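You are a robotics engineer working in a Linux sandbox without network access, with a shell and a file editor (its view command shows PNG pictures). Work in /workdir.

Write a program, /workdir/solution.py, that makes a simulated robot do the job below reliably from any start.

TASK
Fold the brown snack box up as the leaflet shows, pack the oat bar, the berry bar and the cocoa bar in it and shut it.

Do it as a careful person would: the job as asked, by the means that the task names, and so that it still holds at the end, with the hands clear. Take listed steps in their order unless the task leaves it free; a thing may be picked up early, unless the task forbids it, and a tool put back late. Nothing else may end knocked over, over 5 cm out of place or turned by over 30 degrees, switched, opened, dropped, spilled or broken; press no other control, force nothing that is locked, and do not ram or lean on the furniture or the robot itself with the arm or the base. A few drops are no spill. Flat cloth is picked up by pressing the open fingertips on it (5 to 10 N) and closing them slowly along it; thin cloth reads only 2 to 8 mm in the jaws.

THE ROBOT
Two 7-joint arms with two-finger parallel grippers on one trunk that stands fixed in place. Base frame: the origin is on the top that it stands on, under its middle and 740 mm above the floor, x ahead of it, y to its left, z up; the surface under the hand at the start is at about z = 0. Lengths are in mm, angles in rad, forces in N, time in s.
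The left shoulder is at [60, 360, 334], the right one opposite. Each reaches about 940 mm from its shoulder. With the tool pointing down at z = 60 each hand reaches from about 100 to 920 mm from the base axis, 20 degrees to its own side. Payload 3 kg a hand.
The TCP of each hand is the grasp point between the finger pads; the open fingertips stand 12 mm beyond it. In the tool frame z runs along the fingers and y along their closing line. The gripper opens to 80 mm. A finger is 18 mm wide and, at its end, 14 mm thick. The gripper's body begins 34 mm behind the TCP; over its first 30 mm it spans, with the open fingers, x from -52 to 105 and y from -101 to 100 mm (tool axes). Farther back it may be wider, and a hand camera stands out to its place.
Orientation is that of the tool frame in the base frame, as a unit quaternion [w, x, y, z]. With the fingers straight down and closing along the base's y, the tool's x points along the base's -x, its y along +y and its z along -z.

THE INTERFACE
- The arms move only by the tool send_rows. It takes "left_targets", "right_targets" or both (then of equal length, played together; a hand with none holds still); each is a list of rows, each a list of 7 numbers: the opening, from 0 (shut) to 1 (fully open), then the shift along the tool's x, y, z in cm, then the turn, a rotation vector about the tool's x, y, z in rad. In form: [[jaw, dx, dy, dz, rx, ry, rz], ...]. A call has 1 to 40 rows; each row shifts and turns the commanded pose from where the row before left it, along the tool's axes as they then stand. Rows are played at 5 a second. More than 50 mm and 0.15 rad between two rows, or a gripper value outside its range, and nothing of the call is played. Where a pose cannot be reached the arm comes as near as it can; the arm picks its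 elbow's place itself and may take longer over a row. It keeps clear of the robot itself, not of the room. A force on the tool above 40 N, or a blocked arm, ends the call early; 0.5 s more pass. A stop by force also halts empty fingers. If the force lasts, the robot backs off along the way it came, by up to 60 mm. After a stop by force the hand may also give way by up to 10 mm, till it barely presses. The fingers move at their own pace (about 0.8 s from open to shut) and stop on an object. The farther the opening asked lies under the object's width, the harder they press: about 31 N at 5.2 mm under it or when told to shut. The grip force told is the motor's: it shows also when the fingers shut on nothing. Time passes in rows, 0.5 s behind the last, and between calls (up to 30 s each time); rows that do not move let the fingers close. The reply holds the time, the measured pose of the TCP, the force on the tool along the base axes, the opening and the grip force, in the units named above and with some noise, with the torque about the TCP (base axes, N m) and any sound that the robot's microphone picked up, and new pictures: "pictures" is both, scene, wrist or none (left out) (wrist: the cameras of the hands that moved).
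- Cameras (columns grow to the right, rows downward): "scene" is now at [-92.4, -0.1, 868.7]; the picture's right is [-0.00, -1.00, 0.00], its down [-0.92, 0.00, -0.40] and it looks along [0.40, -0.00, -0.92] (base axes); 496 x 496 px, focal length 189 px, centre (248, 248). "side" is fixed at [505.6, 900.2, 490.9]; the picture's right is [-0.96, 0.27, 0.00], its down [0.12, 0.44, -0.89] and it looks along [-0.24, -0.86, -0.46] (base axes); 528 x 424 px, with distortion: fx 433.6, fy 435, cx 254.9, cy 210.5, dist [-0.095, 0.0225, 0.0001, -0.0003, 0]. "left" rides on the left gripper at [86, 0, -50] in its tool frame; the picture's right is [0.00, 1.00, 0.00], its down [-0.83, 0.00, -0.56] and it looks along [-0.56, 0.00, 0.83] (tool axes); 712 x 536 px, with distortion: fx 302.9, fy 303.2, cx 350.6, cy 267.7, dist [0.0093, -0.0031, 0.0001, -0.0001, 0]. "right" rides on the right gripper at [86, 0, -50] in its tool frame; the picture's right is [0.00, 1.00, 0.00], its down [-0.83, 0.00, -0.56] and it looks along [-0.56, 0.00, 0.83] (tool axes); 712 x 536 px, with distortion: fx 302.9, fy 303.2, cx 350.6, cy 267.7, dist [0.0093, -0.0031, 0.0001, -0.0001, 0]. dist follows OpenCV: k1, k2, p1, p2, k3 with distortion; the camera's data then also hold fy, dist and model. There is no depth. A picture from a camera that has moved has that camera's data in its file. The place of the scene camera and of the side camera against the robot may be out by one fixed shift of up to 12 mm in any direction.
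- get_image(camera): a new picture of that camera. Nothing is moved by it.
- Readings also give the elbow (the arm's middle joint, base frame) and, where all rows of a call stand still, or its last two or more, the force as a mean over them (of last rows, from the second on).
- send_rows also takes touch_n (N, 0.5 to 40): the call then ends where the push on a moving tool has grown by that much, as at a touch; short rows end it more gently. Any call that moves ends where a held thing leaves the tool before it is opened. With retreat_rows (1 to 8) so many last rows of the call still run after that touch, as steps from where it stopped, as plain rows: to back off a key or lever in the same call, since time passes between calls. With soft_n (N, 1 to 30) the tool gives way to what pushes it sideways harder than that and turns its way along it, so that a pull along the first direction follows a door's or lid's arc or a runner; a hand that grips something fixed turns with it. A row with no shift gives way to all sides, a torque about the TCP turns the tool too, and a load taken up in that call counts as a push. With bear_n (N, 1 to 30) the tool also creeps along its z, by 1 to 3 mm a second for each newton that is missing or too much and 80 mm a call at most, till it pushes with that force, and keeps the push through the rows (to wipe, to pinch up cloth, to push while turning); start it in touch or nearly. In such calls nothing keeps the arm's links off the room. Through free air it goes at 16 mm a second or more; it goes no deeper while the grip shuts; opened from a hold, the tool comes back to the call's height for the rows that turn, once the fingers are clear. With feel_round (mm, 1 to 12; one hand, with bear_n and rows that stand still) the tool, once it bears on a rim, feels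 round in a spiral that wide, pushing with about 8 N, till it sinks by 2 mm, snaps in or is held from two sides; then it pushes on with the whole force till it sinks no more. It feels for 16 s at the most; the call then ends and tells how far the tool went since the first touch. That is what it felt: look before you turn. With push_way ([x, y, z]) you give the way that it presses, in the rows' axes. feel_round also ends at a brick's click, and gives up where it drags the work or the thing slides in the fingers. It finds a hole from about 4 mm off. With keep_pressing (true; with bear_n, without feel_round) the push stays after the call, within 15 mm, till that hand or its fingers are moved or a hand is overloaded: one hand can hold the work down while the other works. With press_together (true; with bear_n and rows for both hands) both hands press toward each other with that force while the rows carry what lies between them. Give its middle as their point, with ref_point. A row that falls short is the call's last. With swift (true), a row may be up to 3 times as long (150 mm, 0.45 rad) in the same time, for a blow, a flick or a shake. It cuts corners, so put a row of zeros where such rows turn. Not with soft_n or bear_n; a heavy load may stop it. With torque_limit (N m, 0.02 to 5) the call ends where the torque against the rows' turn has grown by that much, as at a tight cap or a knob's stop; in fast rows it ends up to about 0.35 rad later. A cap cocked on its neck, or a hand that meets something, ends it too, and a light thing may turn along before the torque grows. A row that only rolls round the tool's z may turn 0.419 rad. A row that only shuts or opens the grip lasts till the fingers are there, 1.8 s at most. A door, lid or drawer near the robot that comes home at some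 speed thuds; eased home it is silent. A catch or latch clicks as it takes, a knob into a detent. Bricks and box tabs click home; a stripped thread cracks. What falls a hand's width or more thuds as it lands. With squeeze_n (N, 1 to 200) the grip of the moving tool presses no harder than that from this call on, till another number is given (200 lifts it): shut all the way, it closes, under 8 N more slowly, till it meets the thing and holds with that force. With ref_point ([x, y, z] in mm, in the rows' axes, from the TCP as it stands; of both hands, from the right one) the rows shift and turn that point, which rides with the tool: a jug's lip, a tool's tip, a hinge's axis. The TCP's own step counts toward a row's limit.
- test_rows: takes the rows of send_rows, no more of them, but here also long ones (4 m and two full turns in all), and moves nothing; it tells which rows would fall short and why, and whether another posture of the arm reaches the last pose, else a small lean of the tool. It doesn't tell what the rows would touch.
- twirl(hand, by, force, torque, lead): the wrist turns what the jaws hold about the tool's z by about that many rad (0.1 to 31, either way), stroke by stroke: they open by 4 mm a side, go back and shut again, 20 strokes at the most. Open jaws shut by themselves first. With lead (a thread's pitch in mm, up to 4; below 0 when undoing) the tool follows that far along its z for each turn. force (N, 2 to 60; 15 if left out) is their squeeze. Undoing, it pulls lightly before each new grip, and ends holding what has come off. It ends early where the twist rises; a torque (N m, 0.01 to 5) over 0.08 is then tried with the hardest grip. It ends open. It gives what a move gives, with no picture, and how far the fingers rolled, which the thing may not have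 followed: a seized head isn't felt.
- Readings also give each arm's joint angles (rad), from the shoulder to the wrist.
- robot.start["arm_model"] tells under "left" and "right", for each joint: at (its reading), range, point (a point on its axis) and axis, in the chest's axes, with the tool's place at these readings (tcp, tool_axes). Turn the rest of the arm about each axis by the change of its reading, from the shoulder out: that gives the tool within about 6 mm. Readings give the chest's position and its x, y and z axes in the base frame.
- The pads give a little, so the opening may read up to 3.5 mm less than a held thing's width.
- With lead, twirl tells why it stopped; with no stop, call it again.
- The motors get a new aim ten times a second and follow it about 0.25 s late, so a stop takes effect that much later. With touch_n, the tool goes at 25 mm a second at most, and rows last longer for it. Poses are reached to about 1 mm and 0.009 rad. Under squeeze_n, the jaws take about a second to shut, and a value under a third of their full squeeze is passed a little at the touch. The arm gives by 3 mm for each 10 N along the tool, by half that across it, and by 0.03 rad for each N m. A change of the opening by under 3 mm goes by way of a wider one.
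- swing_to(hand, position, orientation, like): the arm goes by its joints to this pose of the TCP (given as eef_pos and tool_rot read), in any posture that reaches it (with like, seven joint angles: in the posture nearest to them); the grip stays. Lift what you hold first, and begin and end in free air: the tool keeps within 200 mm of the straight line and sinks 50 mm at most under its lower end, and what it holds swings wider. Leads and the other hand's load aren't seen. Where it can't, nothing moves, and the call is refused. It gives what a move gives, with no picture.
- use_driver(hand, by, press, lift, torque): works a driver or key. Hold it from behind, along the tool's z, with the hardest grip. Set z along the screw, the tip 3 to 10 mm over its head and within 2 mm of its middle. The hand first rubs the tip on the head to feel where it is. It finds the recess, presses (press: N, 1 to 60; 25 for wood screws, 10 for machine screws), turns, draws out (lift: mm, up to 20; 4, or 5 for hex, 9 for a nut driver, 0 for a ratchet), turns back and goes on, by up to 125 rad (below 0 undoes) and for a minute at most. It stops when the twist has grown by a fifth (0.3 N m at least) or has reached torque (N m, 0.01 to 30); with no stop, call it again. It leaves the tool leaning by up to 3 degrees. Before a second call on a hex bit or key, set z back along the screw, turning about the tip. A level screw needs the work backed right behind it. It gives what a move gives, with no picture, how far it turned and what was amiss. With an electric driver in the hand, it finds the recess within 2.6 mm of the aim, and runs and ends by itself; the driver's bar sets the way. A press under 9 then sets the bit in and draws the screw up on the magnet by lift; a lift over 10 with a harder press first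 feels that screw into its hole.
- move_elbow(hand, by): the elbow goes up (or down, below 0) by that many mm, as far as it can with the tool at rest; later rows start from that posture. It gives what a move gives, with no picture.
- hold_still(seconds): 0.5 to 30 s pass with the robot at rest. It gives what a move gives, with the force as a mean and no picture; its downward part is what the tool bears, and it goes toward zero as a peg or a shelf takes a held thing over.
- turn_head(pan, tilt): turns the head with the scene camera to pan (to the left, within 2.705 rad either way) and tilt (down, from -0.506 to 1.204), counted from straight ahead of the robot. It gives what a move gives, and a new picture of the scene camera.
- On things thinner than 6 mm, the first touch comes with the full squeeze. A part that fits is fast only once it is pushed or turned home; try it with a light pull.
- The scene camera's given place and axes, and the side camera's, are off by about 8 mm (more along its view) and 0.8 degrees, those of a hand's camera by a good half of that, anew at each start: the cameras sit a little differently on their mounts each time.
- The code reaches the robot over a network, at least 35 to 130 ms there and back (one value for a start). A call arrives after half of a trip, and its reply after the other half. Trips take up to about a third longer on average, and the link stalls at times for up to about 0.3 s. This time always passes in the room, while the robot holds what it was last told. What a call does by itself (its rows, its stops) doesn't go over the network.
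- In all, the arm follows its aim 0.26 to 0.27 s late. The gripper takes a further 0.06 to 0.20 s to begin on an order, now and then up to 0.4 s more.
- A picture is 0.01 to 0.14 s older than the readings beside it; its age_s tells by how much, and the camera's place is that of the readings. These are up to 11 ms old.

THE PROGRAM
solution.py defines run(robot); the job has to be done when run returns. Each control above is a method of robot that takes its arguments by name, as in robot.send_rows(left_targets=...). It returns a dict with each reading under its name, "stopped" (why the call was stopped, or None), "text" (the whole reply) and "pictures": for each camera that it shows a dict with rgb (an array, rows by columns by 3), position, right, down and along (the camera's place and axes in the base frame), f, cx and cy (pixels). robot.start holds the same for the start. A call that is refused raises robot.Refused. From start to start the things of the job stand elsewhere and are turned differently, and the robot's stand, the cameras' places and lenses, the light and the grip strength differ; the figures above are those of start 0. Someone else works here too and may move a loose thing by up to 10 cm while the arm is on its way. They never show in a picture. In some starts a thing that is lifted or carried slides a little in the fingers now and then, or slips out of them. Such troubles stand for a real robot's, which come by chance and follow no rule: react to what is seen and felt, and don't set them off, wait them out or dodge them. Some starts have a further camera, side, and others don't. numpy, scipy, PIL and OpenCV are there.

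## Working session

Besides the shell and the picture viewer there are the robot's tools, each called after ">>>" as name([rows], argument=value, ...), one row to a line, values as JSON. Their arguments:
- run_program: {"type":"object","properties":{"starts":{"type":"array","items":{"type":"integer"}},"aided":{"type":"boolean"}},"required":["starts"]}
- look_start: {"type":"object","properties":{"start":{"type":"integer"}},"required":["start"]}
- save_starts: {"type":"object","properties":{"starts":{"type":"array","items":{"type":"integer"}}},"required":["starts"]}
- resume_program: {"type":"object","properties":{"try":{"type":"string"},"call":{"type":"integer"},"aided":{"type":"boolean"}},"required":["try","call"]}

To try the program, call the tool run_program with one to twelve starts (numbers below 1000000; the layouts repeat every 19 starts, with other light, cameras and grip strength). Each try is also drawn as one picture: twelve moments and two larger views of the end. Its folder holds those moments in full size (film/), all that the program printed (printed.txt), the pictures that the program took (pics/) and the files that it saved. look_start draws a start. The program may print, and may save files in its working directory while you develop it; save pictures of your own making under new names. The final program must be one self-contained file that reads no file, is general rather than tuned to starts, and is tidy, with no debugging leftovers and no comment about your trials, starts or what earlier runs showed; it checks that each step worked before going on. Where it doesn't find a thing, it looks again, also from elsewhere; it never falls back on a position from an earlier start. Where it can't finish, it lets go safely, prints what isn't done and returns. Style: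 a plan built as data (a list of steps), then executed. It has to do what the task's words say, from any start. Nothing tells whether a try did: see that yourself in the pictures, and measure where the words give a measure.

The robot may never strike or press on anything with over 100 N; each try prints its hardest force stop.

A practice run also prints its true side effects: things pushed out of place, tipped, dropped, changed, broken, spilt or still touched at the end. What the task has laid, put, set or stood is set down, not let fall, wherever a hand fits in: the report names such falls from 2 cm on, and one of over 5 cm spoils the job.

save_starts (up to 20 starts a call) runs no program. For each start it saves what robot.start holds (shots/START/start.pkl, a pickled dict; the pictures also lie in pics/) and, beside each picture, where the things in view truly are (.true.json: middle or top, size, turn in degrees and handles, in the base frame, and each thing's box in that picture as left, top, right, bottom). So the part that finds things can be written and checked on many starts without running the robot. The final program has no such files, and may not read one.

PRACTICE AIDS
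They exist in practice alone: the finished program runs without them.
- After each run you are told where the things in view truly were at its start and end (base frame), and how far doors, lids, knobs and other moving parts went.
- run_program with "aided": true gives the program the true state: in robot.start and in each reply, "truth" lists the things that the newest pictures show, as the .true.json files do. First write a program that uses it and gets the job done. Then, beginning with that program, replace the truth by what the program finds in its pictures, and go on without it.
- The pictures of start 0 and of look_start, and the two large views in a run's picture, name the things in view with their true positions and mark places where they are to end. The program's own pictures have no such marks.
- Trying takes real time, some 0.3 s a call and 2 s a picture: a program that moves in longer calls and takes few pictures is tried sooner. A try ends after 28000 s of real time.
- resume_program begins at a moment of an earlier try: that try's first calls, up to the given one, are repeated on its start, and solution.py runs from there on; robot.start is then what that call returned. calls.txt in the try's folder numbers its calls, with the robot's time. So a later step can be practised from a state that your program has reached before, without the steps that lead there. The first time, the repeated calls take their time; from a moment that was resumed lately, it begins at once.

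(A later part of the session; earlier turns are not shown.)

```bash
cd /workdir; cat arms.py ways.py
```

```text
# ---------------------------------------------------------------- moving

TIP = 12.2          # the fingertips stand this far beyond the TCP
LEAST_ROOM = 6
LEAST_CHANGE = 0.04  # of the opening; the fingers take a detour for less


def parked(hand, position, azimuth):
    p, R = vec(*position)[None], down(azimuth)[None]
    return solve(hand, p, R, usual_posture(hand, p, R, 0), pull=8)[0][0]


def bulges(hand, start, goal):
    """Whether a straight joint move takes the tool so far round that the robot would choose another way for it."""
    path = frames(hand, np.linspace(start, goal, 13))[:, 8, :3, 3]
    return (distances(path, np.linspace(path[0], path[-1], 25)).min(1).max() > 150
            or path[:, 2].min() < min(path[0, 2], path[-1, 2]) - 38)


PARKED = {'left': parked('left', (280, 530, 380), 160), 'right': parked('right', (330, -378, 370), 180)}


class Arms:
    """Moves the two arms and keeps track of what they were last told."""

    def __init__(self, robot, room):
        self.robot, self.room, self.reply = robot, room, robot.start
        self.jaw = {hand: round(min(1.0, self.width(hand) / 80), 1) for hand in OTHER}
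        self.aim = {hand: self.pose(hand) for hand in OTHER}
        self.begun = {hand: self.joints(hand) for hand in OTHER}
        self.engaged, self.clicks = set(), 0
        self.random = np.random.default_rng(0)

    def pose(self, hand):
        w, x, y, z = self.reply[hand + '_tool_rot']
        return vec(*self.reply[hand + '_eef_pos']), Rotation.from_quat([x, y, z, w]).as_matrix()

    def joints(self, hand):
        return vec(*self.reply[hand + '_joint angles'])

    def force(self, hand):
        return vec(*self.reply[hand + '_contact_force'])

    def width(self, hand):
        return self.reply[hand + '_width']

    def body(self, hand):
        return spheres(hand, self.joints(hand)[None], self.jaw[hand])[0]

    def rows(self, hand, poses, step):
        """Rows from the last aim through the poses; a pose's third item is a new opening."""
        last, rows = self.aim[hand], []
        for pose in poses:
            part = between(last, pose, step)
            change = pose[2] - self.jaw[hand] if len(pose) > 2 else 0
            notches = max(1, int(abs(change) / LEAST_CHANGE))
            jaws = np.round(self.jaw[hand] + change * np.ceil(np.arange(1, len(part) + 1) * notches / len(part)) / notches, 3)
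            for jaw, (p, R) in zip(jaws, part):
                rows.append([float(x) for x in (jaw, *((p - last[0]) @ last[1] / 10), *rotvec(last[1].T @ R))])
                last = (p, R)
            self.jaw[hand] = float(jaws[-1])
        return rows

    def move(self, hand, *poses, step=40, still=0, push=None, may_stop=False, **options):
        """Takes the tool through the poses; tells whether it got to the end."""
        rows = self.rows(hand, poses, step)
        rows += [[self.jaw[hand], 0, 0, 0, 0, 0, 0]] * still
        if push is not None:
            options['push_way'] = [float(x) for x in push @ self.aim[hand][1]]
        stopped = None
        while rows and not stopped:
            self.reply = self.robot.send_rows(**{hand + '_targets': rows[:40]}, pictures='none', **options)
            stopped = self.reply['stopped'] or ('out of reach' in self.reply['text'] and 'out of reach')
            self.clicks += sum(line.count('click') for line in self.reply['text'].split('\n') if 'heard' in line)
            rows = rows[40:]
        wanted = poses[-1][:2] if poses else self.aim[hand]
        (p, R), force = self.pose(hand), self.force(hand)
        loaded = norm(force) > 2
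        if loaded:
            p = p - R @ (vec(0.15, 0.15, 0.3) * (force @ R))
        if stopped:
            self.aim[hand] = (p, R if norm(rotvec(R.T @ wanted[1])) > 0.02 else wanted[1])
        elif 'bear_n' in options or (norm(force) < 12 and np.abs(p - wanted[0]).max() > 1.6):
            self.aim[hand] = (p, wanted[1])
        else:
            self.aim[hand] = wanted
        if stopped and not may_stop:
            if stopped == 'out of reach':
                self.shun(hand)
            raise Trouble(f'the {hand} hand was stopped: {stopped}')
        return not stopped

    def shun(self, hand):
        """Has the next attempt begin from another posture, if there is one."""
        self.room.failed.append((hand, self.begun[hand]))

    def shift(self, hand, by, **options):
        p, R = self.aim[hand]
        return self.move(hand, (p + by, R), **options)

    def grip(self, hand, jaw, **options):
        if jaw != self.jaw[hand] or options:
            self.jaw[hand] = jaw
            self.move(hand, still=1, **options)

    def wait(self, seconds):
        self.reply = self.robot.hold_still(seconds=seconds)

    def release(self, hand):
        if hand in self.engaged:
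            self.engaged.discard(hand)
            self.shift(hand, 14 * Z, may_stop=True)

    def rise(self, hand, height=85):
        self.release(hand)
        for _ in range(3):
            if self.aim[hand][0][2] > height - 2 or self.shift(hand, Z * (height - self.aim[hand][0][2]), may_stop=True):
                return

    def routes(self, hand, goal, search, vias=(), margin=26, ceiling=2000):
        """Lists of postures that lead to the goal by free straight joint moves, simple ones first."""
        start, other = self.joints(hand), self.body(OTHER[hand])

        def gaps(Q):
            S, found = self.room.gaps(hand, Q, self.jaw[hand])
            return np.array([found.pop('joints') + 20, arms_apart(S, other), ceiling - S[:, -2, 2], *found.values()])

        at_ends = gaps(np.array([start, goal])).min(1, keepdims=True)
        need = np.minimum(np.minimum(at_ends - 3, 0.65 * at_ends), margin)

        def free(a, b):
            Q = np.linspace(a, b, int(np.abs(b - a).max() / 0.04) + 2)
            return (gaps(Q[len(Q) // 8::len(Q) // 4 + 1]) >= need).all() and (gaps(Q) >= need).all()

        def escapes(q):
            (p, R), side = tool_pose(hand, q), np.sign(BASE[hand][1])
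            steps = np.array([(0, 0, 60), (0, 0, 130), (0, 0, 220), (60, 0, 130), (0, 100 * side, 60),
                              (60, 120 * side, 150), (80, 0, 260), (0, -50 * side, 100)])
            Q, reached = solve(hand, p + steps, np.tile(R, (len(steps), 1, 1)), np.tile(q, (len(steps), 1)))
            Q = [*Q[reached]] + [q + vec(0, -a, 0, -b, 0, a + b, 0) for a, b in ((0.3, 0), (0.35, 0.25), (0.6, 0.4))]
            return [[q]] + [[q, higher] for higher in Q if free(q, higher)]

        def shortened(path):
            k = next(k for k in range(len(path) - 1, 0, -1) if k == 1 or free(path[0], path[k]))
            return [path[k]] + (shortened(path[k:]) if k < len(path) - 1 else [])

        if free(start, goal):
            yield [goal]
        for via in vias:
            path = [start, *via, goal]
            if all(free(a, b) for a, b in zip(path, path[1:])):
                yield shortened(path)
        trees = escapes(start), escapes(goal)
        joined = [a + b[::-1] for a in trees[0] for b in trees[1]][1:]
        for path in sorted(joined, key=lambda path: norm(np.diff(path, axis=0)).sum() + 0.3 * len(path)):
            if all(free(a, b) for a, b in zip(path, path[1:])):
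                yield path[1:]
        for k in range(2000 if search else 0):
            mine, yours = trees[k % 2], trees[1 - k % 2]
            path = mine[self.random.integers(len(mine))]
            path = path + [path[-1] + self.random.normal(0, 0.25, 7)]
            if free(*path[-2:]):
                mine.append(path)
                mate = min(yours, key=lambda p: norm(p[-1] - path[-1]))
                if free(path[-1], mate[-1]):
                    a, b = (mate, path) if k % 2 else (path, mate)
                    yield shortened(a + b[::-1])

    def leg(self, hand, goal):
        """One straight joint move; a short one goes by rows where the robot will not swing."""
        start, (p, R) = self.joints(hand), tool_pose(hand, goal)
        if bulges(hand, start, goal):
            return self.leg(hand, (start + goal) / 2) and self.leg(hand, goal)
        x, y, z, w = Rotation.from_matrix(R).as_quat().tolist()
        try:
            self.reply = self.robot.swing_to(hand=hand, position=p.tolist(), orientation=[w, x, y, z], like=goal.tolist())
        except self.robot.Refused:
            return np.abs(goal - start).max() < 0.7 and self.move(
                hand, *[tool_pose(hand, q) for q in np.linspace(start, goal, 7)[1:]], may_stop=True)
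        self.aim[hand] = self.pose(hand)
        if self.reply['stopped']:
            raise Trouble(f'the {hand} arm was stopped: {self.reply["stopped"]}')
        return True

    def try_swing(self, hand, goal, search=False):
        if np.abs(self.joints(hand) - goal).max() < 0.02:
            return True
        routes = self.routes(hand, goal, search)
        for _ in range(5):
            route, before = next(routes, None), self.joints(hand)
            if route is None:
                break
            if all(self.leg(hand, q) for q in route):
                return True
            if np.abs(self.joints(hand) - before).max() > 0.05:
                routes = self.routes(hand, goal, search)
        if search:
            self.room.failed.append((hand, goal))
        return False

    def swing(self, hand, goal):
        other = OTHER[hand]
        if self.try_swing(hand, goal):
            return
        if other not in self.engaged:
            self.rise(other)
            self.try_swing(other, PARKED[other])
        if not self.try_swing(hand, goal, search=True):
            raise Trouble(f'no free way for the {hand} arm')

    def glide(self, hand, goal):
        """Like a swing, but low and in short legs, through the lane between the robot and the leaflet."""
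        Q = np.linspace(self.joints(hand), goal, 8)
        F = frames(hand, Q)[:, 8]
        line, vias = np.linspace(F[0, :3, 3], F[-1, :3, 3], 8), []
        for up, x in product((0, 50, 100), (300, 275, 250, 340)):
            lane = np.maximum(x, 60 + np.sqrt(np.maximum(0, (x + 25) ** 2 - (line[:, 1] - BASE[hand][1]) ** 2)))
            via, reached = solve(hand, np.c_[lane, line[:, 1], line[:, 2] + up], F[:, :3, :3], Q)
            vias += [via[reached], via[1:-1][reached[1:-1]]]
        route = next((route for above in (70, 160, 900)
                      for route in self.routes(hand, goal, above > 100, vias, 12, line[:, 2].max() + above)), None)
        if route is None:
            raise Trouble(f'no free way for the {hand} arm')
        for a, b in zip([Q[0]] + route, route):
            for q in np.linspace(a, b, int(np.abs(b - a).max() / 0.5) + 2)[1:]:
                p, R = tool_pose(hand, q)
                p[2] = max(p[2], line[:, 2].min())
                if not self.leg(hand, solve(hand, p[None], R[None], q[None])[0][0]):
                    raise Trouble(f'no free way for the {hand} arm')

    def park(self, hand):
        self.rise(hand)
        self.swing(hand, PARKED[hand])

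    def begin(self, track):
        """Brings a hand to the start of its track, with the other arm out of the way."""
        hand, other = track.way.hand, OTHER[track.way.hand]
        self.rise(hand)
        if other not in self.engaged and arms_apart(track.spheres, self.body(other)).min() < 40:
            self.park(other)
        self.grip(hand, track.way.jaw)
        self.swing(hand, track.Q[0])
        self.begun[hand] = track.Q[0]
        return hand

    def options(self, ways, ignore=()):
        """The tracks for these ways that leave room for the other arm, best first."""
        found = []
        for track in self.room.tracks([w for w in ways if w.hand not in self.engaged], ignore):
            other = OTHER[track.way.hand]
            body = self.body(other) if other in self.engaged else spheres(other, PARKED[other][None], 1)[0]
            found.append(track._replace(room=min(track.room, arms_apart(track.spheres, body).min())))
        return sorted((t for t in found if t.room >= LEAST_ROOM), key=lambda t: -merit(t.room, t.cost))

    def choose(self, ways, ignore=()):
        return next(iter(self.options(ways, ignore)), None)


# ---------------------------------------------------------------- where the fingers go

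Edge = namedtuple('Edge', 'azimuth crease length')
EDGES = {'side+': Edge(0, 86.3, 49), 'side-': Edge(180, 86.3, 49), 'front': Edge(90, 91.5, 101),
         'flap': Edge(-90, 312, 41), 'wing+': Edge(0, 82, 41), 'wing-': Edge(180, 82, 41)}
BACK_CREASE = vec(0, -91.5, 1.5)
FRONT = ('front', 'top', 'inner')


def sign_of(name):
    return 1 if name.endswith('+') else -1


def tips_at(box, p, R):
    return box.pose(p - R[:, 2] * TIP, R)


def lies_flat(box, u, v, azimuth):
    """Whether there is flat card under both open fingertips."""
    flat = [np.float32(PANELS[name][3]) for name, (R, _) in box.placements().items() if R[2, 2] > 0.995]
    tips = [vec(u, v, 0) + a * heading(azimuth) + b * heading(azimuth + 90) for a in (-15, 15) for b in (-62, 62)]
    return all(any(cv2.pointPolygonTest(outline, tuple(tip[:2]), False) >= 0 for outline in flat) for tip in tips)


def holding(box, spots, azimuths, leans=(0, -15, -30)):
    """Ways to press the card down with the open fingertips."""
    return [Way(hand, 1.0, [tips_at(box, vec(u, v, z), down(az, lean)) for z in (70, CARD)], abs(lean) / 10, (u, v, az, lean))
            for (u, v), az in product(spots, azimuths) if lies_flat(box, u, v, az) for lean, hand in product(leans, OTHER)]


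def holding_lid(box, spots, azimuths):
    """Ways to press the raised lid down on the table, which tips the tray up."""
    def on_lid(u, v, R, angle, above=0):
        T, R = rot(X, -angle), rot(X, -0.6 * angle) @ R
        p = BACK_CREASE + T @ (vec(u, v, CARD) - BACK_CREASE)
        return tips_at(box, p + Z * (above + 54 * abs(R[:, 1] @ T[:, 2])), R)

    raised = box.angles['back']
    return [Way(hand, 1.0, [on_lid(u, v, down(az, lean), *at) for at in ((raised, 25), (raised,), (raised / 2,), (0,))],
                abs(lean) / 10, (u, v, az, lean))
            for (u, v), az, lean, hand in product(spots, azimuths, (0, -15, -30), OTHER)]


class Lifter:
    """The flat side of the shut fingers, facing the free edge of a panel."""

    def __init__(self, box, edge, along, flipped):
        self.box, self.edge, self.along = box, edge, along
        self.R = rot(Z, edge.azimuth) @ rot(Y, -1.5) @ rot(X, 4) @ down(180 * flipped)
        self.face = vec(8.7 if flipped else -8.7, 0, TIP)
        self.inward = -box.R @ heading(edge.azimuth)

    def pose(self, out, z):
        """The face's lower edge that far out from the crease and that high."""
        azimuth = self.edge.azimuth
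        p = heading(azimuth) * (self.edge.crease + out) + heading(azimuth + 90) * self.along + Z * z
        return self.box.pose(p - self.R @ self.face, self.R)

    def place(self, p, R):
        p = self.box.local(p + R @ self.face)
        return p @ heading(self.edge.azimuth) - self.edge.crease, p[2]

    def folding(self, angle):
        """First the face pushes the panel's edge, then the fingertip its outside, at last straight down."""
        length = self.edge.length
        if angle < 80:
            return self.pose(length * cos(angle), length * sin(angle) - 10)
        radius = (length - 8) * (cos(136) / cos(angle) if angle > 136 else 1)
        return self.pose(radius * cos(angle) + 1.5 * sin(angle), 1.5 + radius * sin(angle) - 1.5 * cos(angle))


def lifting(box, name, alongs, end):
    edge, ways = EDGES[name], []
    for along, flipped, hand in product(alongs, (0, 1), OTHER):
        lifter = Lifter(box, edge, along, flipped)
        ways.append(Way(hand, 0.0, [lifter.pose(edge.length + 6, 70), lifter.pose(edge.length + 6, 1), lifter.pose(*end)],
                        abs(along - np.mean(alongs)) / 20 + 3 * flipped, (along, flipped)))
    return ways


def side_ways(box, name):
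    s = sign_of(name)
    spots = [(-s * d, v) for d in (30, 60) for v in (-60, -30, 0, 30, 60)]
    return (lifting(box, name, (-65, -35, 0, 35, 65), (-30, 30)), holding(box, spots, (0, 25, -25, 180, 155, 205)),
            lambda lifter, holder: max(0, abs(lifter[0] * s - holder[1]) - 25) / 3)


def peg(box, name, angle, azimuth, lean, z=16):
    """The shut fingers against the outside of an ear that stands at that angle."""
    su, sv, R = sign_of(name), 1 if name.startswith('front') else -1, down(azimuth, lean)
    along, normal = vec(-su * sin(angle), sv * cos(angle), 0), vec(-su * cos(angle), -sv * sin(angle), 0)
    radius = np.interp(angle, (10, 60), (51 + 3 * sv, 40))
    p = vec(su * 88, sv * 88, z + TIP) + along * radius - normal * (np.abs(normal @ R) @ vec(9.5, 16, 0) + 1.5)
    return box.pose(p, R)


def ear_ways(box, name, start, top):
    corner = vec(*PANELS[name][1])
    sweep = [(start, 70), *product(np.linspace(start, top, 5), [16])]
    pegs = [Way(hand, 0.0, [peg(box, name, a, az, lean, z) for a, z in sweep],
                abs(lean) / 3, (az, lean)) for az, lean, hand in product(range(0, 360, 30), (0, 12, -12), OTHER)]
    spots = [spot for spot in product((-50, -20, 20, 50), (-210, -170, -115, -50, 0, 50, 115, 145))
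             if 130 < norm(spot - corner) < 290]
    return (pegs, holding(box, spots, range(0, 360, 45), (0, -20)),
            lambda _, holder: max(0, norm(holder[:2] - corner) - 190) / 10)


def front_ways(box):
    return lifting(box, 'front', (-12, 0, 12), (-42, 50)), holding(box, [(u, -58) for u in (-20, 0, 20)], (-90,), (0,))


def inner_wall(front, top, inner, along):
    """A point on the inner wall's outside, as distance from the front crease and height."""
    total = front + top + inner
    return (47 * heading(front) + 7.1 * heading(front + top) + along * heading(total) + 1.5 * heading(total - 90)
            + 1.5 * Y)[:2]


def fork(box, u, azimuth, inner, outer, z, tilt=0):
    """Jaws astride the front wall, their pads that far outside its crease; a tilt lowers the outer finger."""
    opening = (outer - inner) / cos(tilt)
    middle = vec(u, 91.5 + (inner + outer) / 2, z - opening * sin(tilt) / 2)
    return (*tips_at(box, middle, rot(X, -tilt) @ down(azimuth)), opening / 80)


def limp(box):
    """Whether the front wall's upper creases have been worked too soft to pull it up by."""
    return sum(box.angles[name] for name in FRONT) > 104


def front_path(box):
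    """The fork's way from before the leaning front wall till that stands, with the inner wall level."""
    def behind(*angles, off=0):
        out, z = inner_wall(*angles, 36)
        return out + 14.3 + off, out + 54.3 + off, z

    front, top, inner = (box.angles[name] for name in FRONT)
    if limp(box):
        out, z = np.maximum(inner_wall(front, top, inner, 36), (-6, 64))
        return [(out + 28, out + 72, z), (4, 46, z), (2, 42, 55, 34), (-17, 21, 62, 34), (-33, 5, 64, 34), (-27, 5, 52, 25)]
    return [behind(front, top, inner, off=12), behind(front, top, inner), behind((front + 83) / 2, top + 3, inner + 1),
            behind(83, min(top + 12, 66), min(inner + 4, 12)), behind(84, 72, 13), behind(85, 80, 15)]


def fork_ways(box):
    places = [(70, 110, 110), (70, 110, 72), *(front_path(box)[2::2] if limp(box) else []), (-25, 15, 50), (-30, 10, 20)]
    forks = [Way(hand, 0.5, [fork(box, u, az, *at)[:2] for at in places], abs(u) / 10, (u, az))
             for u, az, hand in product((-48, -25, 0, 25, 48), (0, 180), OTHER)]
    return (forks, holding(box, list(product((-20, 0, 20), (-118, -170))), (90, -90), (0, -20)),
            lambda _, holder: abs(holder[1] + 118) / 8)


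def tipping(box, u, azimuth, angle, z=36):
    """A hand on the front wall, with the tray tipped that far about the back crease."""
    R = rot(X, angle)
    return box.pose(BACK_CREASE + R @ (vec(u, 88, z) - BACK_CREASE), R @ down(azimuth))


def tipping_ways(box):
    return [Way(hand, 0.5, [tipping(box, u, az, 0, 85)] + [tipping(box, u, az, a) for a in (0, 30, 60, 90)],
                abs(u) / 10, (u, az)) for u, az, hand in product((-30, 0, 30), (0, 180), OTHER)]


def lid_pressed(box):
    return box.folded({'floor': box.angles['back'], 'lid': 0})


def righting_ways(box):
    """The shut hand comes down on a tray that has stayed tipped."""
    return [Way(hand, 0.0, [box.pose((0, 5, z), down(azimuth)) for z in (215, 75)]) for azimuth, hand in product((90, -90), OTHER)]


def lid_part_ways(box, name):
    if name == 'flap':
        return (lifting(box, name, (-30, 0, 30), (-15, 25)),
                holding_lid(box, list(product((-15, 0, 15), (-180, -205))), (90, -90)))
    s = sign_of(name)
    return (lifting(box, name, (-270 * s, -240 * s, -210 * s), (-25, 12)),
            holding_lid(box, list(product((-30 * s, -55 * s), (-245, -225))), (0, 25, -25, 180, 155, 205)),
            lambda lifter, holder: max(0, abs(lifter[0] * s - holder[1]) - 20) / 3)


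# The lid's way over: angles of the back wall and the lid, the finger's distance from the lid's crease, the hand's tilt.
LID_WAY = [(5, 0, 162, 45), (28, 0, 162, 45), (41, 2, 162, 45), (53, 3, 162, 45), (68, 6, 150, 45), (80, 14, 148, 45), (88, 26, 120, 45),
           (90, 38, 68, 45), (90, 48, 66, 45), (90, 59, 67, 42), (90, 65, 68, 39), (90, 79, 68, 31.5), (90, 90, 68, 29.5)]


def pusher(box, u, azimuth, lean, total, behind=0, above=0):
    """The open jaws at the lid's outside: the front finger pushes it, the rear one ends behind the back wall."""
    back, _, reach, tilt = (np.interp(total, [b + a for b, a, _, _ in LID_WAY], column) for column in zip(*LID_WAY))
    R, across = rot(X, tilt) @ rot(Y, lean) @ down(azimuth), rot(X, tilt) @ Y
    normal, along = rot(X, -total) @ -Z, rot(X, -total) @ -Y
    p = BACK_CREASE + vec(u, -behind, above) + rot(X, -back) @ (-47 * Y) + normal * (1.5 + 8.7 * abs(normal @ R[:, 0]))
    if total < 60:
        p += 174.5 * along + rot(X, tilt - 15) @ (-11 * Z) - 14.3 * across
    else:
        p += reach * along + normal * 14.3 * max(0, -normal @ across)
    jaw = np.interp(total, (12, 28), (0, 1))
    return (*tips_at(box, p - 40 * jaw * across, R), jaw)


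def tucker(box, u, v, z, lean=25):
    """The shut fingers before the box; v and z are those of the lower edge that faces it."""
    R = down(90, lean)
    return tips_at(box, vec(u, v, z) + 8.7 * R[:, 0], R)


def on_flap(box, u, total, flap, off=0, reach=22):
    a = 180 - total
    p = vec(-91.5, 48.5, 0) + 173 * heading(a) + reach * heading(a - flap) + (1.5 + off) * heading(a - flap + 90)
    return tucker(box, u, p[0], p[1])


def lid_path(box):
    """Total angles and offsets for the pusher; a lid that stands up by itself is met from behind."""
    start = box.angles['back'] + box.angles['lid']
    if start > 70:
        return [(138, 190, 75), (138, 190), (138, 90), (138,)]
    return [(start, 25, 75), (start, 25), (start,)] + [(b + a,) for b, a, _, _ in LID_WAY if start + 5 < b + a <= 138]


def shutting_ways(box):
    pushers = [Way('right', 1.0, [pusher(box, *how, *at)[:2] for at in lid_path(box) + [(180,)]], abs(how[0]) / 4 + how[2] / 2, how)
               for how in product((-20, 0, 20), (0, 180), (0, 10, 20))]
    tuckers = [Way('left', 0.0, [tucker(box, u, v, z, 30) for v, z in ((140, 125), (125, 45), (93.5, 40))]
                   + [tucker(box, u, 78, 55)], abs(u) / 10, u) for u in (-20, 0, 20)]
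    return pushers, tuckers


def stops(box, goal, count):
    """The box on its way to the goal, never nearer to the leaflet than need be."""
    way = [box.moved(box.xy + (goal.xy - box.xy) * k / count, box.yaw + (goal.yaw - box.yaw) * k / count)
           for k in range(count + 1)]
    for stop in way[1:-1]:
        stop.xy[0] -= max(0, stop.outline()[:, 0].max() - max(410, box.outline()[:, 0].max(), goal.outline()[:, 0].max()))
    return way


def trailed(box, spot, stiffness, by):
    """Where the blank gets to when one spot of it is drawn along: it trails behind like a cart."""
    arm, yaw = spot + 65 * Y, box.yaw
    for _ in range(6):
        yaw += math.degrees(np.cross(rot(Z, yaw) @ arm, by / 6)[2] / (arm @ arm + stiffness))
    return box.moved(box.at(*spot) + by - rot(Z, yaw) @ spot, yaw)


def sliding_ways(box, goal):
    """One corner of the shut fingers pressed on a flat panel; strokes that end nearer the goal cost less."""
    def miss(end):
        return (norm(end.xy - goal.xy) / 4 + 2 * max(0, abs(end.yaw - goal.yaw) - 17)
                + max(0, end.outline()[:, 0].max() - 410))

    ways = []
    for name, (R, _) in box.placements().items():
        outline = np.array(PANELS[name][3])
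        middle, half = (outline.min(0) + outline.max(0)) / 2, np.ptp(outline, axis=0) / 2
        spread = [(-50, 0, 50) if size > 80 else (0,) for size in half]
        for offset, longest in product(product(*spread), (170, 70)) if R[2, 2] > 0.995 and half.min() > 15 else ():
            spot = vec(*middle + offset, 0)
            by = box.moved(goal.xy, np.clip(box.yaw, goal.yaw - 12, goal.yaw + 12)).at(*spot) - box.at(*spot)
            by *= min(1, longest / max(norm(by), 1))
            end = trailed(box, spot, 150 ** 2 + 11 * half @ half, by)
            if miss(end) < miss(box) - 1.5:
                tip, cost = box.at(*spot) + CARD * Z, miss(end)
                ways += [Way(hand, 0.0, [(p + 65 * Z, R), (p, R), (p + 1.08 * by, R), (p + by + 70 * Z, R)], cost, end)
                         for azimuth, hand in product(range(0, 360, 45), OTHER)
                         for R in [down(azimuth, -10, 8)] for p in [tip - R @ vec(-8.7, 14.3, TIP)]]
    return ways


def hooking_ways(box, by):
    """The open fingers behind the shut box's far wall, to draw it toward the robot."""
    return [Way(hand, 1.0, [tips_at(box, vec(u, 0, z), down(*attitude)) for u, z in ((104, 100), (104, 39), (100 - by, 39))])
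            for attitude, hand in product(((180, 10), (0, -10)), OTHER)]


def on_wall(box, u, v, azimuth, z):
    return box.pose((u, v, z), down(azimuth))


def carrying_ways(box, goal):
    walls, way = [sign_of(name) for name in ('side+', 'side-') if box.angles[name] > 65], stops(box, goal, 4)
    return [Way(hand, 0.5, [on_wall(stop, s * 89, v, az, z) for stop, z in ((box, 85), *product(way, [low]), (goal, 85))],
                abs(v) / 20 + (low - 36) / 4 + max(0, *(-np.sign(BASE[hand][1]) * stop.at(s * 89, v, 0)[1] - 100 for stop in way)) / 4,
                (s * 89, v, az, low))
            for s, v, az, low, hand in product(walls, (-50, 0, 50), (90, -90), (36, 45), OTHER)]


def on_leaflet(xy, yaw, side, back=0, before=0, lift=0):
    """The jaws astride the middle of the leaflet's top edge, or that far back from it and before the sheet."""
    up = vec(0.477, 0, 0.879) / math.hypot(0.477, 0.879)
    R = rot(Z, yaw) @ np.c_[side * Y, np.cross(-up, side * Y), -up]
    return np.r_[xy, lift] + rot(Z, yaw) @ (vec(49, 0, 264) + up * (back - 18) + np.cross(up, Y) * before), R


def leaflet_ways(place, goal):
    return [Way(hand, 0.8, [on_leaflet(*at, side, back, 12) for at, back in ((place, 70), (place, 0), (goal, 0), (goal, 70))],
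                4 * (side * BASE[hand][1] < 0), side) for side, hand in product((1, -1), OTHER)]


# Where a bar lies: the middle of its underside and the direction of its length.
Place = namedtuple('Place', 'x y z yaw')


def block(place, size):
    return rot(Z, place.yaw), vec(*place[:3]) + Z * size[2] / 2, size / 2


def footprint(place, length=BAR[0], width=BAR[1]):
    grid = np.array(list(product(np.linspace(-0.5, 0.5, 13), np.linspace(-0.5, 0.5, 7), (0,))))
    return vec(*place[:3]) + grid * (length, width, 0) @ rot(Z, place.yaw).T


def reaches_into(place, area, margin=8):
    corners = footprint(place, *(BAR[:2] + 2 * margin))[[0, 6, 90, 84], :2]
    return cv2.intersectConvexConvex(area, np.float32(corners))[0] > 0


def on_bar(place, lean=0, above=0):
    return vec(*place[:3]) + Z * (7 + TIP + above + 6 * abs(sin(lean))), down(place.yaw, lean)


def packing_lift(box, place):
    """How high a bar is carried from its place into the box: over the lid, if it lies behind that."""
    return box.outline()[:, 2].max() + 15 if box.local(vec(*place[:3]))[1] < -90 else 65


def bar_ways(places, leans, hands, lift):
    """The jaws across a bar that lies, or is to lie, at one of the places; these come with their costs."""
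    return [Way(hand, 0.65, [on_bar(turned, lean, above) for above in (max(lift, 70), 0, lift)], cost + abs(lean) / 4, (turned, lean))
            for (place, cost), turn, lean, hand in product(places, (0, 180), leans, hands)
            for turned in [place._replace(yaw=place.yaw + turn)]]


def dragging_ways(place, by):
    """The shut fingertips pressed on the middle of a bar's top."""
    top = vec(*place[:3]) + Z * BAR[2]
    return [Way(hand, 0.0, [(p - R @ vec(8.7 * np.sign(lean), 0, TIP), R) for p in (top + 65 * Z, top, top + by)],
                abs(lean) / 4 + 3 * bool(turn % 180 - 90))
            for turn, lean, hand in product(range(0, 360, 45), (0, 20, -20, 35, -35), OTHER) for R in [down(place.yaw + turn, lean)]]


def viewing_ways(target, distance, hands):
    """Ways to have a hand's camera look at the target from that far, best from straight above."""
    return [Way(hand, 1.0, [(target - R @ (distance * vec(-sin(24), 0, cos(24)) + vec(86, 0, -50)), R)], (lean + 24) / 2, az)
            for hand, az, lean in product(hands, range(0, 360, 30), (-24, -5, 15)) for R in [down(az, lean)]]
```

```bash
cd /workdir; sed -n 288,442p job.py
```

```text
    def confirm_bar(self, hand, name, place):
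        views = self.eyes.take(hand)
        seen = self.eyes.find_thing(views, name) or self.eyes.fit_thing(views, name, [(place.x, place.y, place.yaw)], 35, 0.5)
        if seen is None:
            self.arms.shun(hand)
        if seen is None or norm(vec(*seen[:2]) - place[:2]) > 30 or abs(wrap(seen.yaw - place.yaw, 180)) > 20:
            raise Trouble(f'the {name} bar is not where it was')
        return seen._replace(yaw=place.yaw + wrap(seen.yaw - place.yaw, 180))

    def move_bar(self, name, picks, goals, lift, follow=lambda hand, goal: goal):
        """Picks a bar up and sets it down at one of the goals; returns the hand, or None if none can.

        Over the goal, follow gives its exact place; if that is None, the bar is taken back."""
        arms = self.arms
        puts = {(hand, lean): arms.options(bar_ways(goals, (lean,), (hand,), lift), BAR_IGNORES)[:40]
                for hand, lean in {(pick.way.hand, pick.way.detail[1]) for pick in picks}}
        pairs = [(merit(min(pick.room, put.room), pick.cost + put.cost + 4 * norm(put.Q[-1] - pick.Q[-1])), pick, put)
                 for pick in picks for put in puts[pick.way.hand, pick.way.detail[1]]]
        if not pairs:
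            return None
        _, pick, put = max(pairs, key=lambda pair: pair[0])
        hand, (start, lean) = pick.way.hand, pick.way.detail
        arms.park(OTHER[hand])
        arms.begin(pick)
        start, goal = self.confirm_bar(hand, name, start), put.way.detail[0]
        arms.move(hand, on_bar(start, lean, 40))
        arms.move(hand, on_bar(start, lean), touch_n=4, may_stop=True)
        arms.grip(hand, 0.0, squeeze_n=16)
        self.room.carrier = hand
        self.check_held(hand, name)
        arms.move(hand, on_bar(start, lean, lift), step=20)
        self.check_held(hand, name)
        arms.glide(hand, put.Q[-1])
        goal = follow(hand, goal)
        if goal is None:
            arms.glide(hand, pick.Q[-1])
            goal = start
        self.check_held(hand, name)
        arms.move(hand, on_bar(goal, lean, lift), on_bar(goal, lean, 24), step=20)
        arms.move(hand, on_bar(goal, lean, -1), touch_n=3, may_stop=True)
        self.set_down(hand)
        self.note(name, goal)
        return hand

    def check_held(self, hand, name):
        if self.arms.width(hand) < 12:
            raise Trouble(f'the {name} bar is not in the fingers')

    def set_down(self, hand):
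        self.room.carrier = None
        self.arms.grip(hand, min(1.0, (max(self.arms.width(hand), 34) + 12) / 80), squeeze_n=200)
        self.arms.rise(hand)

    def bring(self, goal):
        """Takes the box to where both hands can work on it; with a wall to grip, that goes exactly."""
        walled, battery = self.box.angles['side+'] > 65, self.places.get('battery')
        while battery and block_gap(footprint(battery, *BATTERY[:2]) + CARD * Z, 0, goal.blocks()) < 10:
            goal = goal.moved(goal.xy - (5, 0), goal.yaw)
        for _ in range(10):
            if norm(goal.xy - self.box.xy) < 9 and abs(goal.yaw - self.box.yaw) < (2.5 if walled else 24):
                return
            (self.carry if walled else self.slide)(goal)
        raise Trouble('the box does not get to its place')

    def reach_box(self, ways, ignore=(), within=15):
        """Has a hand ready for the best of these ways, which it returns."""
        track = self.arms.choose(ways, ignore)
        if not track:
            raise Trouble('no hand gets at the box')
        self.confirm(self.arms.begin(track), within=within)
        return track.way

    def drag(self, hand, start, end, force):
        """Presses the fingertips on a thing and slides it over the table."""
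        arms = self.arms
        arms.move(hand, (start[0] + 5 * Z, start[1]))
        arms.move(hand, still=10, bear_n=force, push=-Z)
        arms.shift(hand, end[0] - start[0], step=4, bear_n=force, push=-Z, may_stop=True)
        arms.rise(hand, start[0][2] + 70)

    def slide(self, goal):
        way = self.reach_box(sliding_ways(self.box, goal), within=8)
        self.drag(way.hand, *way.poses[1:3], 10)
        self.room.box = way.detail
        self.inspect()

    def carry(self, goal):
        arms = self.arms
        way = self.reach_box([way._replace(cost=way.cost + 40 * (parts - 1), detail=(*way.detail, parts))
                              for parts in (1, 2, 4) for way in carrying_ways(self.box, stops(self.box, goal, parts)[1])])
        hand, (*grip, parts) = way.hand, way.detail
        end = stops(self.box, goal, parts)[1]
        count = math.ceil(max(norm(end.xy - self.box.xy) / 15, abs(end.yaw - self.box.yaw) / 4, 1))
        path = [on_wall(stop, *grip) for stop in stops(self.box, end, count)]
        arms.move(hand, path[0])
        arms.grip(hand, 0.0)
        arms.move(hand, *path[1:], may_stop=True)
        self.room.box = end
        arms.grip(hand, 0.5)
        arms.rise(hand)
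        self.confirm(hand, within=30)

    def draw_back(self, by):
        arms, track = self.arms, self.arms.choose(hooking_ways(self.box, by), ('easel', 'box'))
        if not track:
            raise Trouble('no hand gets behind the box')
        hand = arms.begin(track)
        if arms.move(hand, track.way.poses[1], touch_n=5, may_stop=True):
            arms.move(hand, track.way.poses[2], step=8)
            arms.shift(hand, 6 * X)
            self.room.box = self.box.moved(self.box.at(-by, 0, 0), self.box.yaw)
        arms.rise(hand, 120)
        self.inspect()

    # ---- folding

    def plan_pair(self, workers, holders, extra=lambda worker, holder: 0, ignore=(), then=None):
        holders, box = self.room.tracks(holders, ignore), self.box
        self.room.box = then or box
        workers, self.room.box = self.room.tracks(workers), box
        worker, holder, room = best_pair(workers, holders, extra)
        if room < LEAST_ROOM:
            raise Trouble('there is no room for both hands')
        return worker, holder

    def begin_pair(self, *ways, ignore=(), panels=()):
        worker, holder = self.plan_pair(*ways, ignore=ignore)
        self.arms.engaged.add(self.arms.begin(worker))
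        self.arms.begin(holder)
        self.arms.engaged.clear()
        self.confirm(*OTHER, panels=panels)
        return worker.way, holder.way

    def hold(self, hand, pose, force=25):
        """Presses the card on the table till this hand moves again."""
        self.arms.move(hand, (pose[0] + Z * (6 + 9 * abs(pose[1][2, 0])), pose[1]), step=25)
        self.arms.move(hand, still=8, bear_n=7, push=-Z)
        self.press(hand, force)
        self.arms.engaged.add(hand)

    def press(self, hand, force):
        for _ in range(3):
            missing = force - self.arms.force(hand)[2]
            if abs(missing) > 2:
                self.arms.shift(hand, -Z * missing / 4)

    def hold_for(self, *ways, force=25, **options):
        """Holds the card down with one hand and has the other ready; returns that one's way."""
        worker, holder = self.begin_pair(*ways, **options)
        u, v, azimuth, lean = holder.detail
        self.hold(holder.hand, tips_at(self.box, vec(u, v, CARD), down(azimuth, lean)), force)
        return worker.hand, worker.detail

    def catch(self, hand, lifter, push, raised=False):
        """Rubs a panel's edge up off the table; unless it is raised already, the first pass only loosens the crease."""
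```

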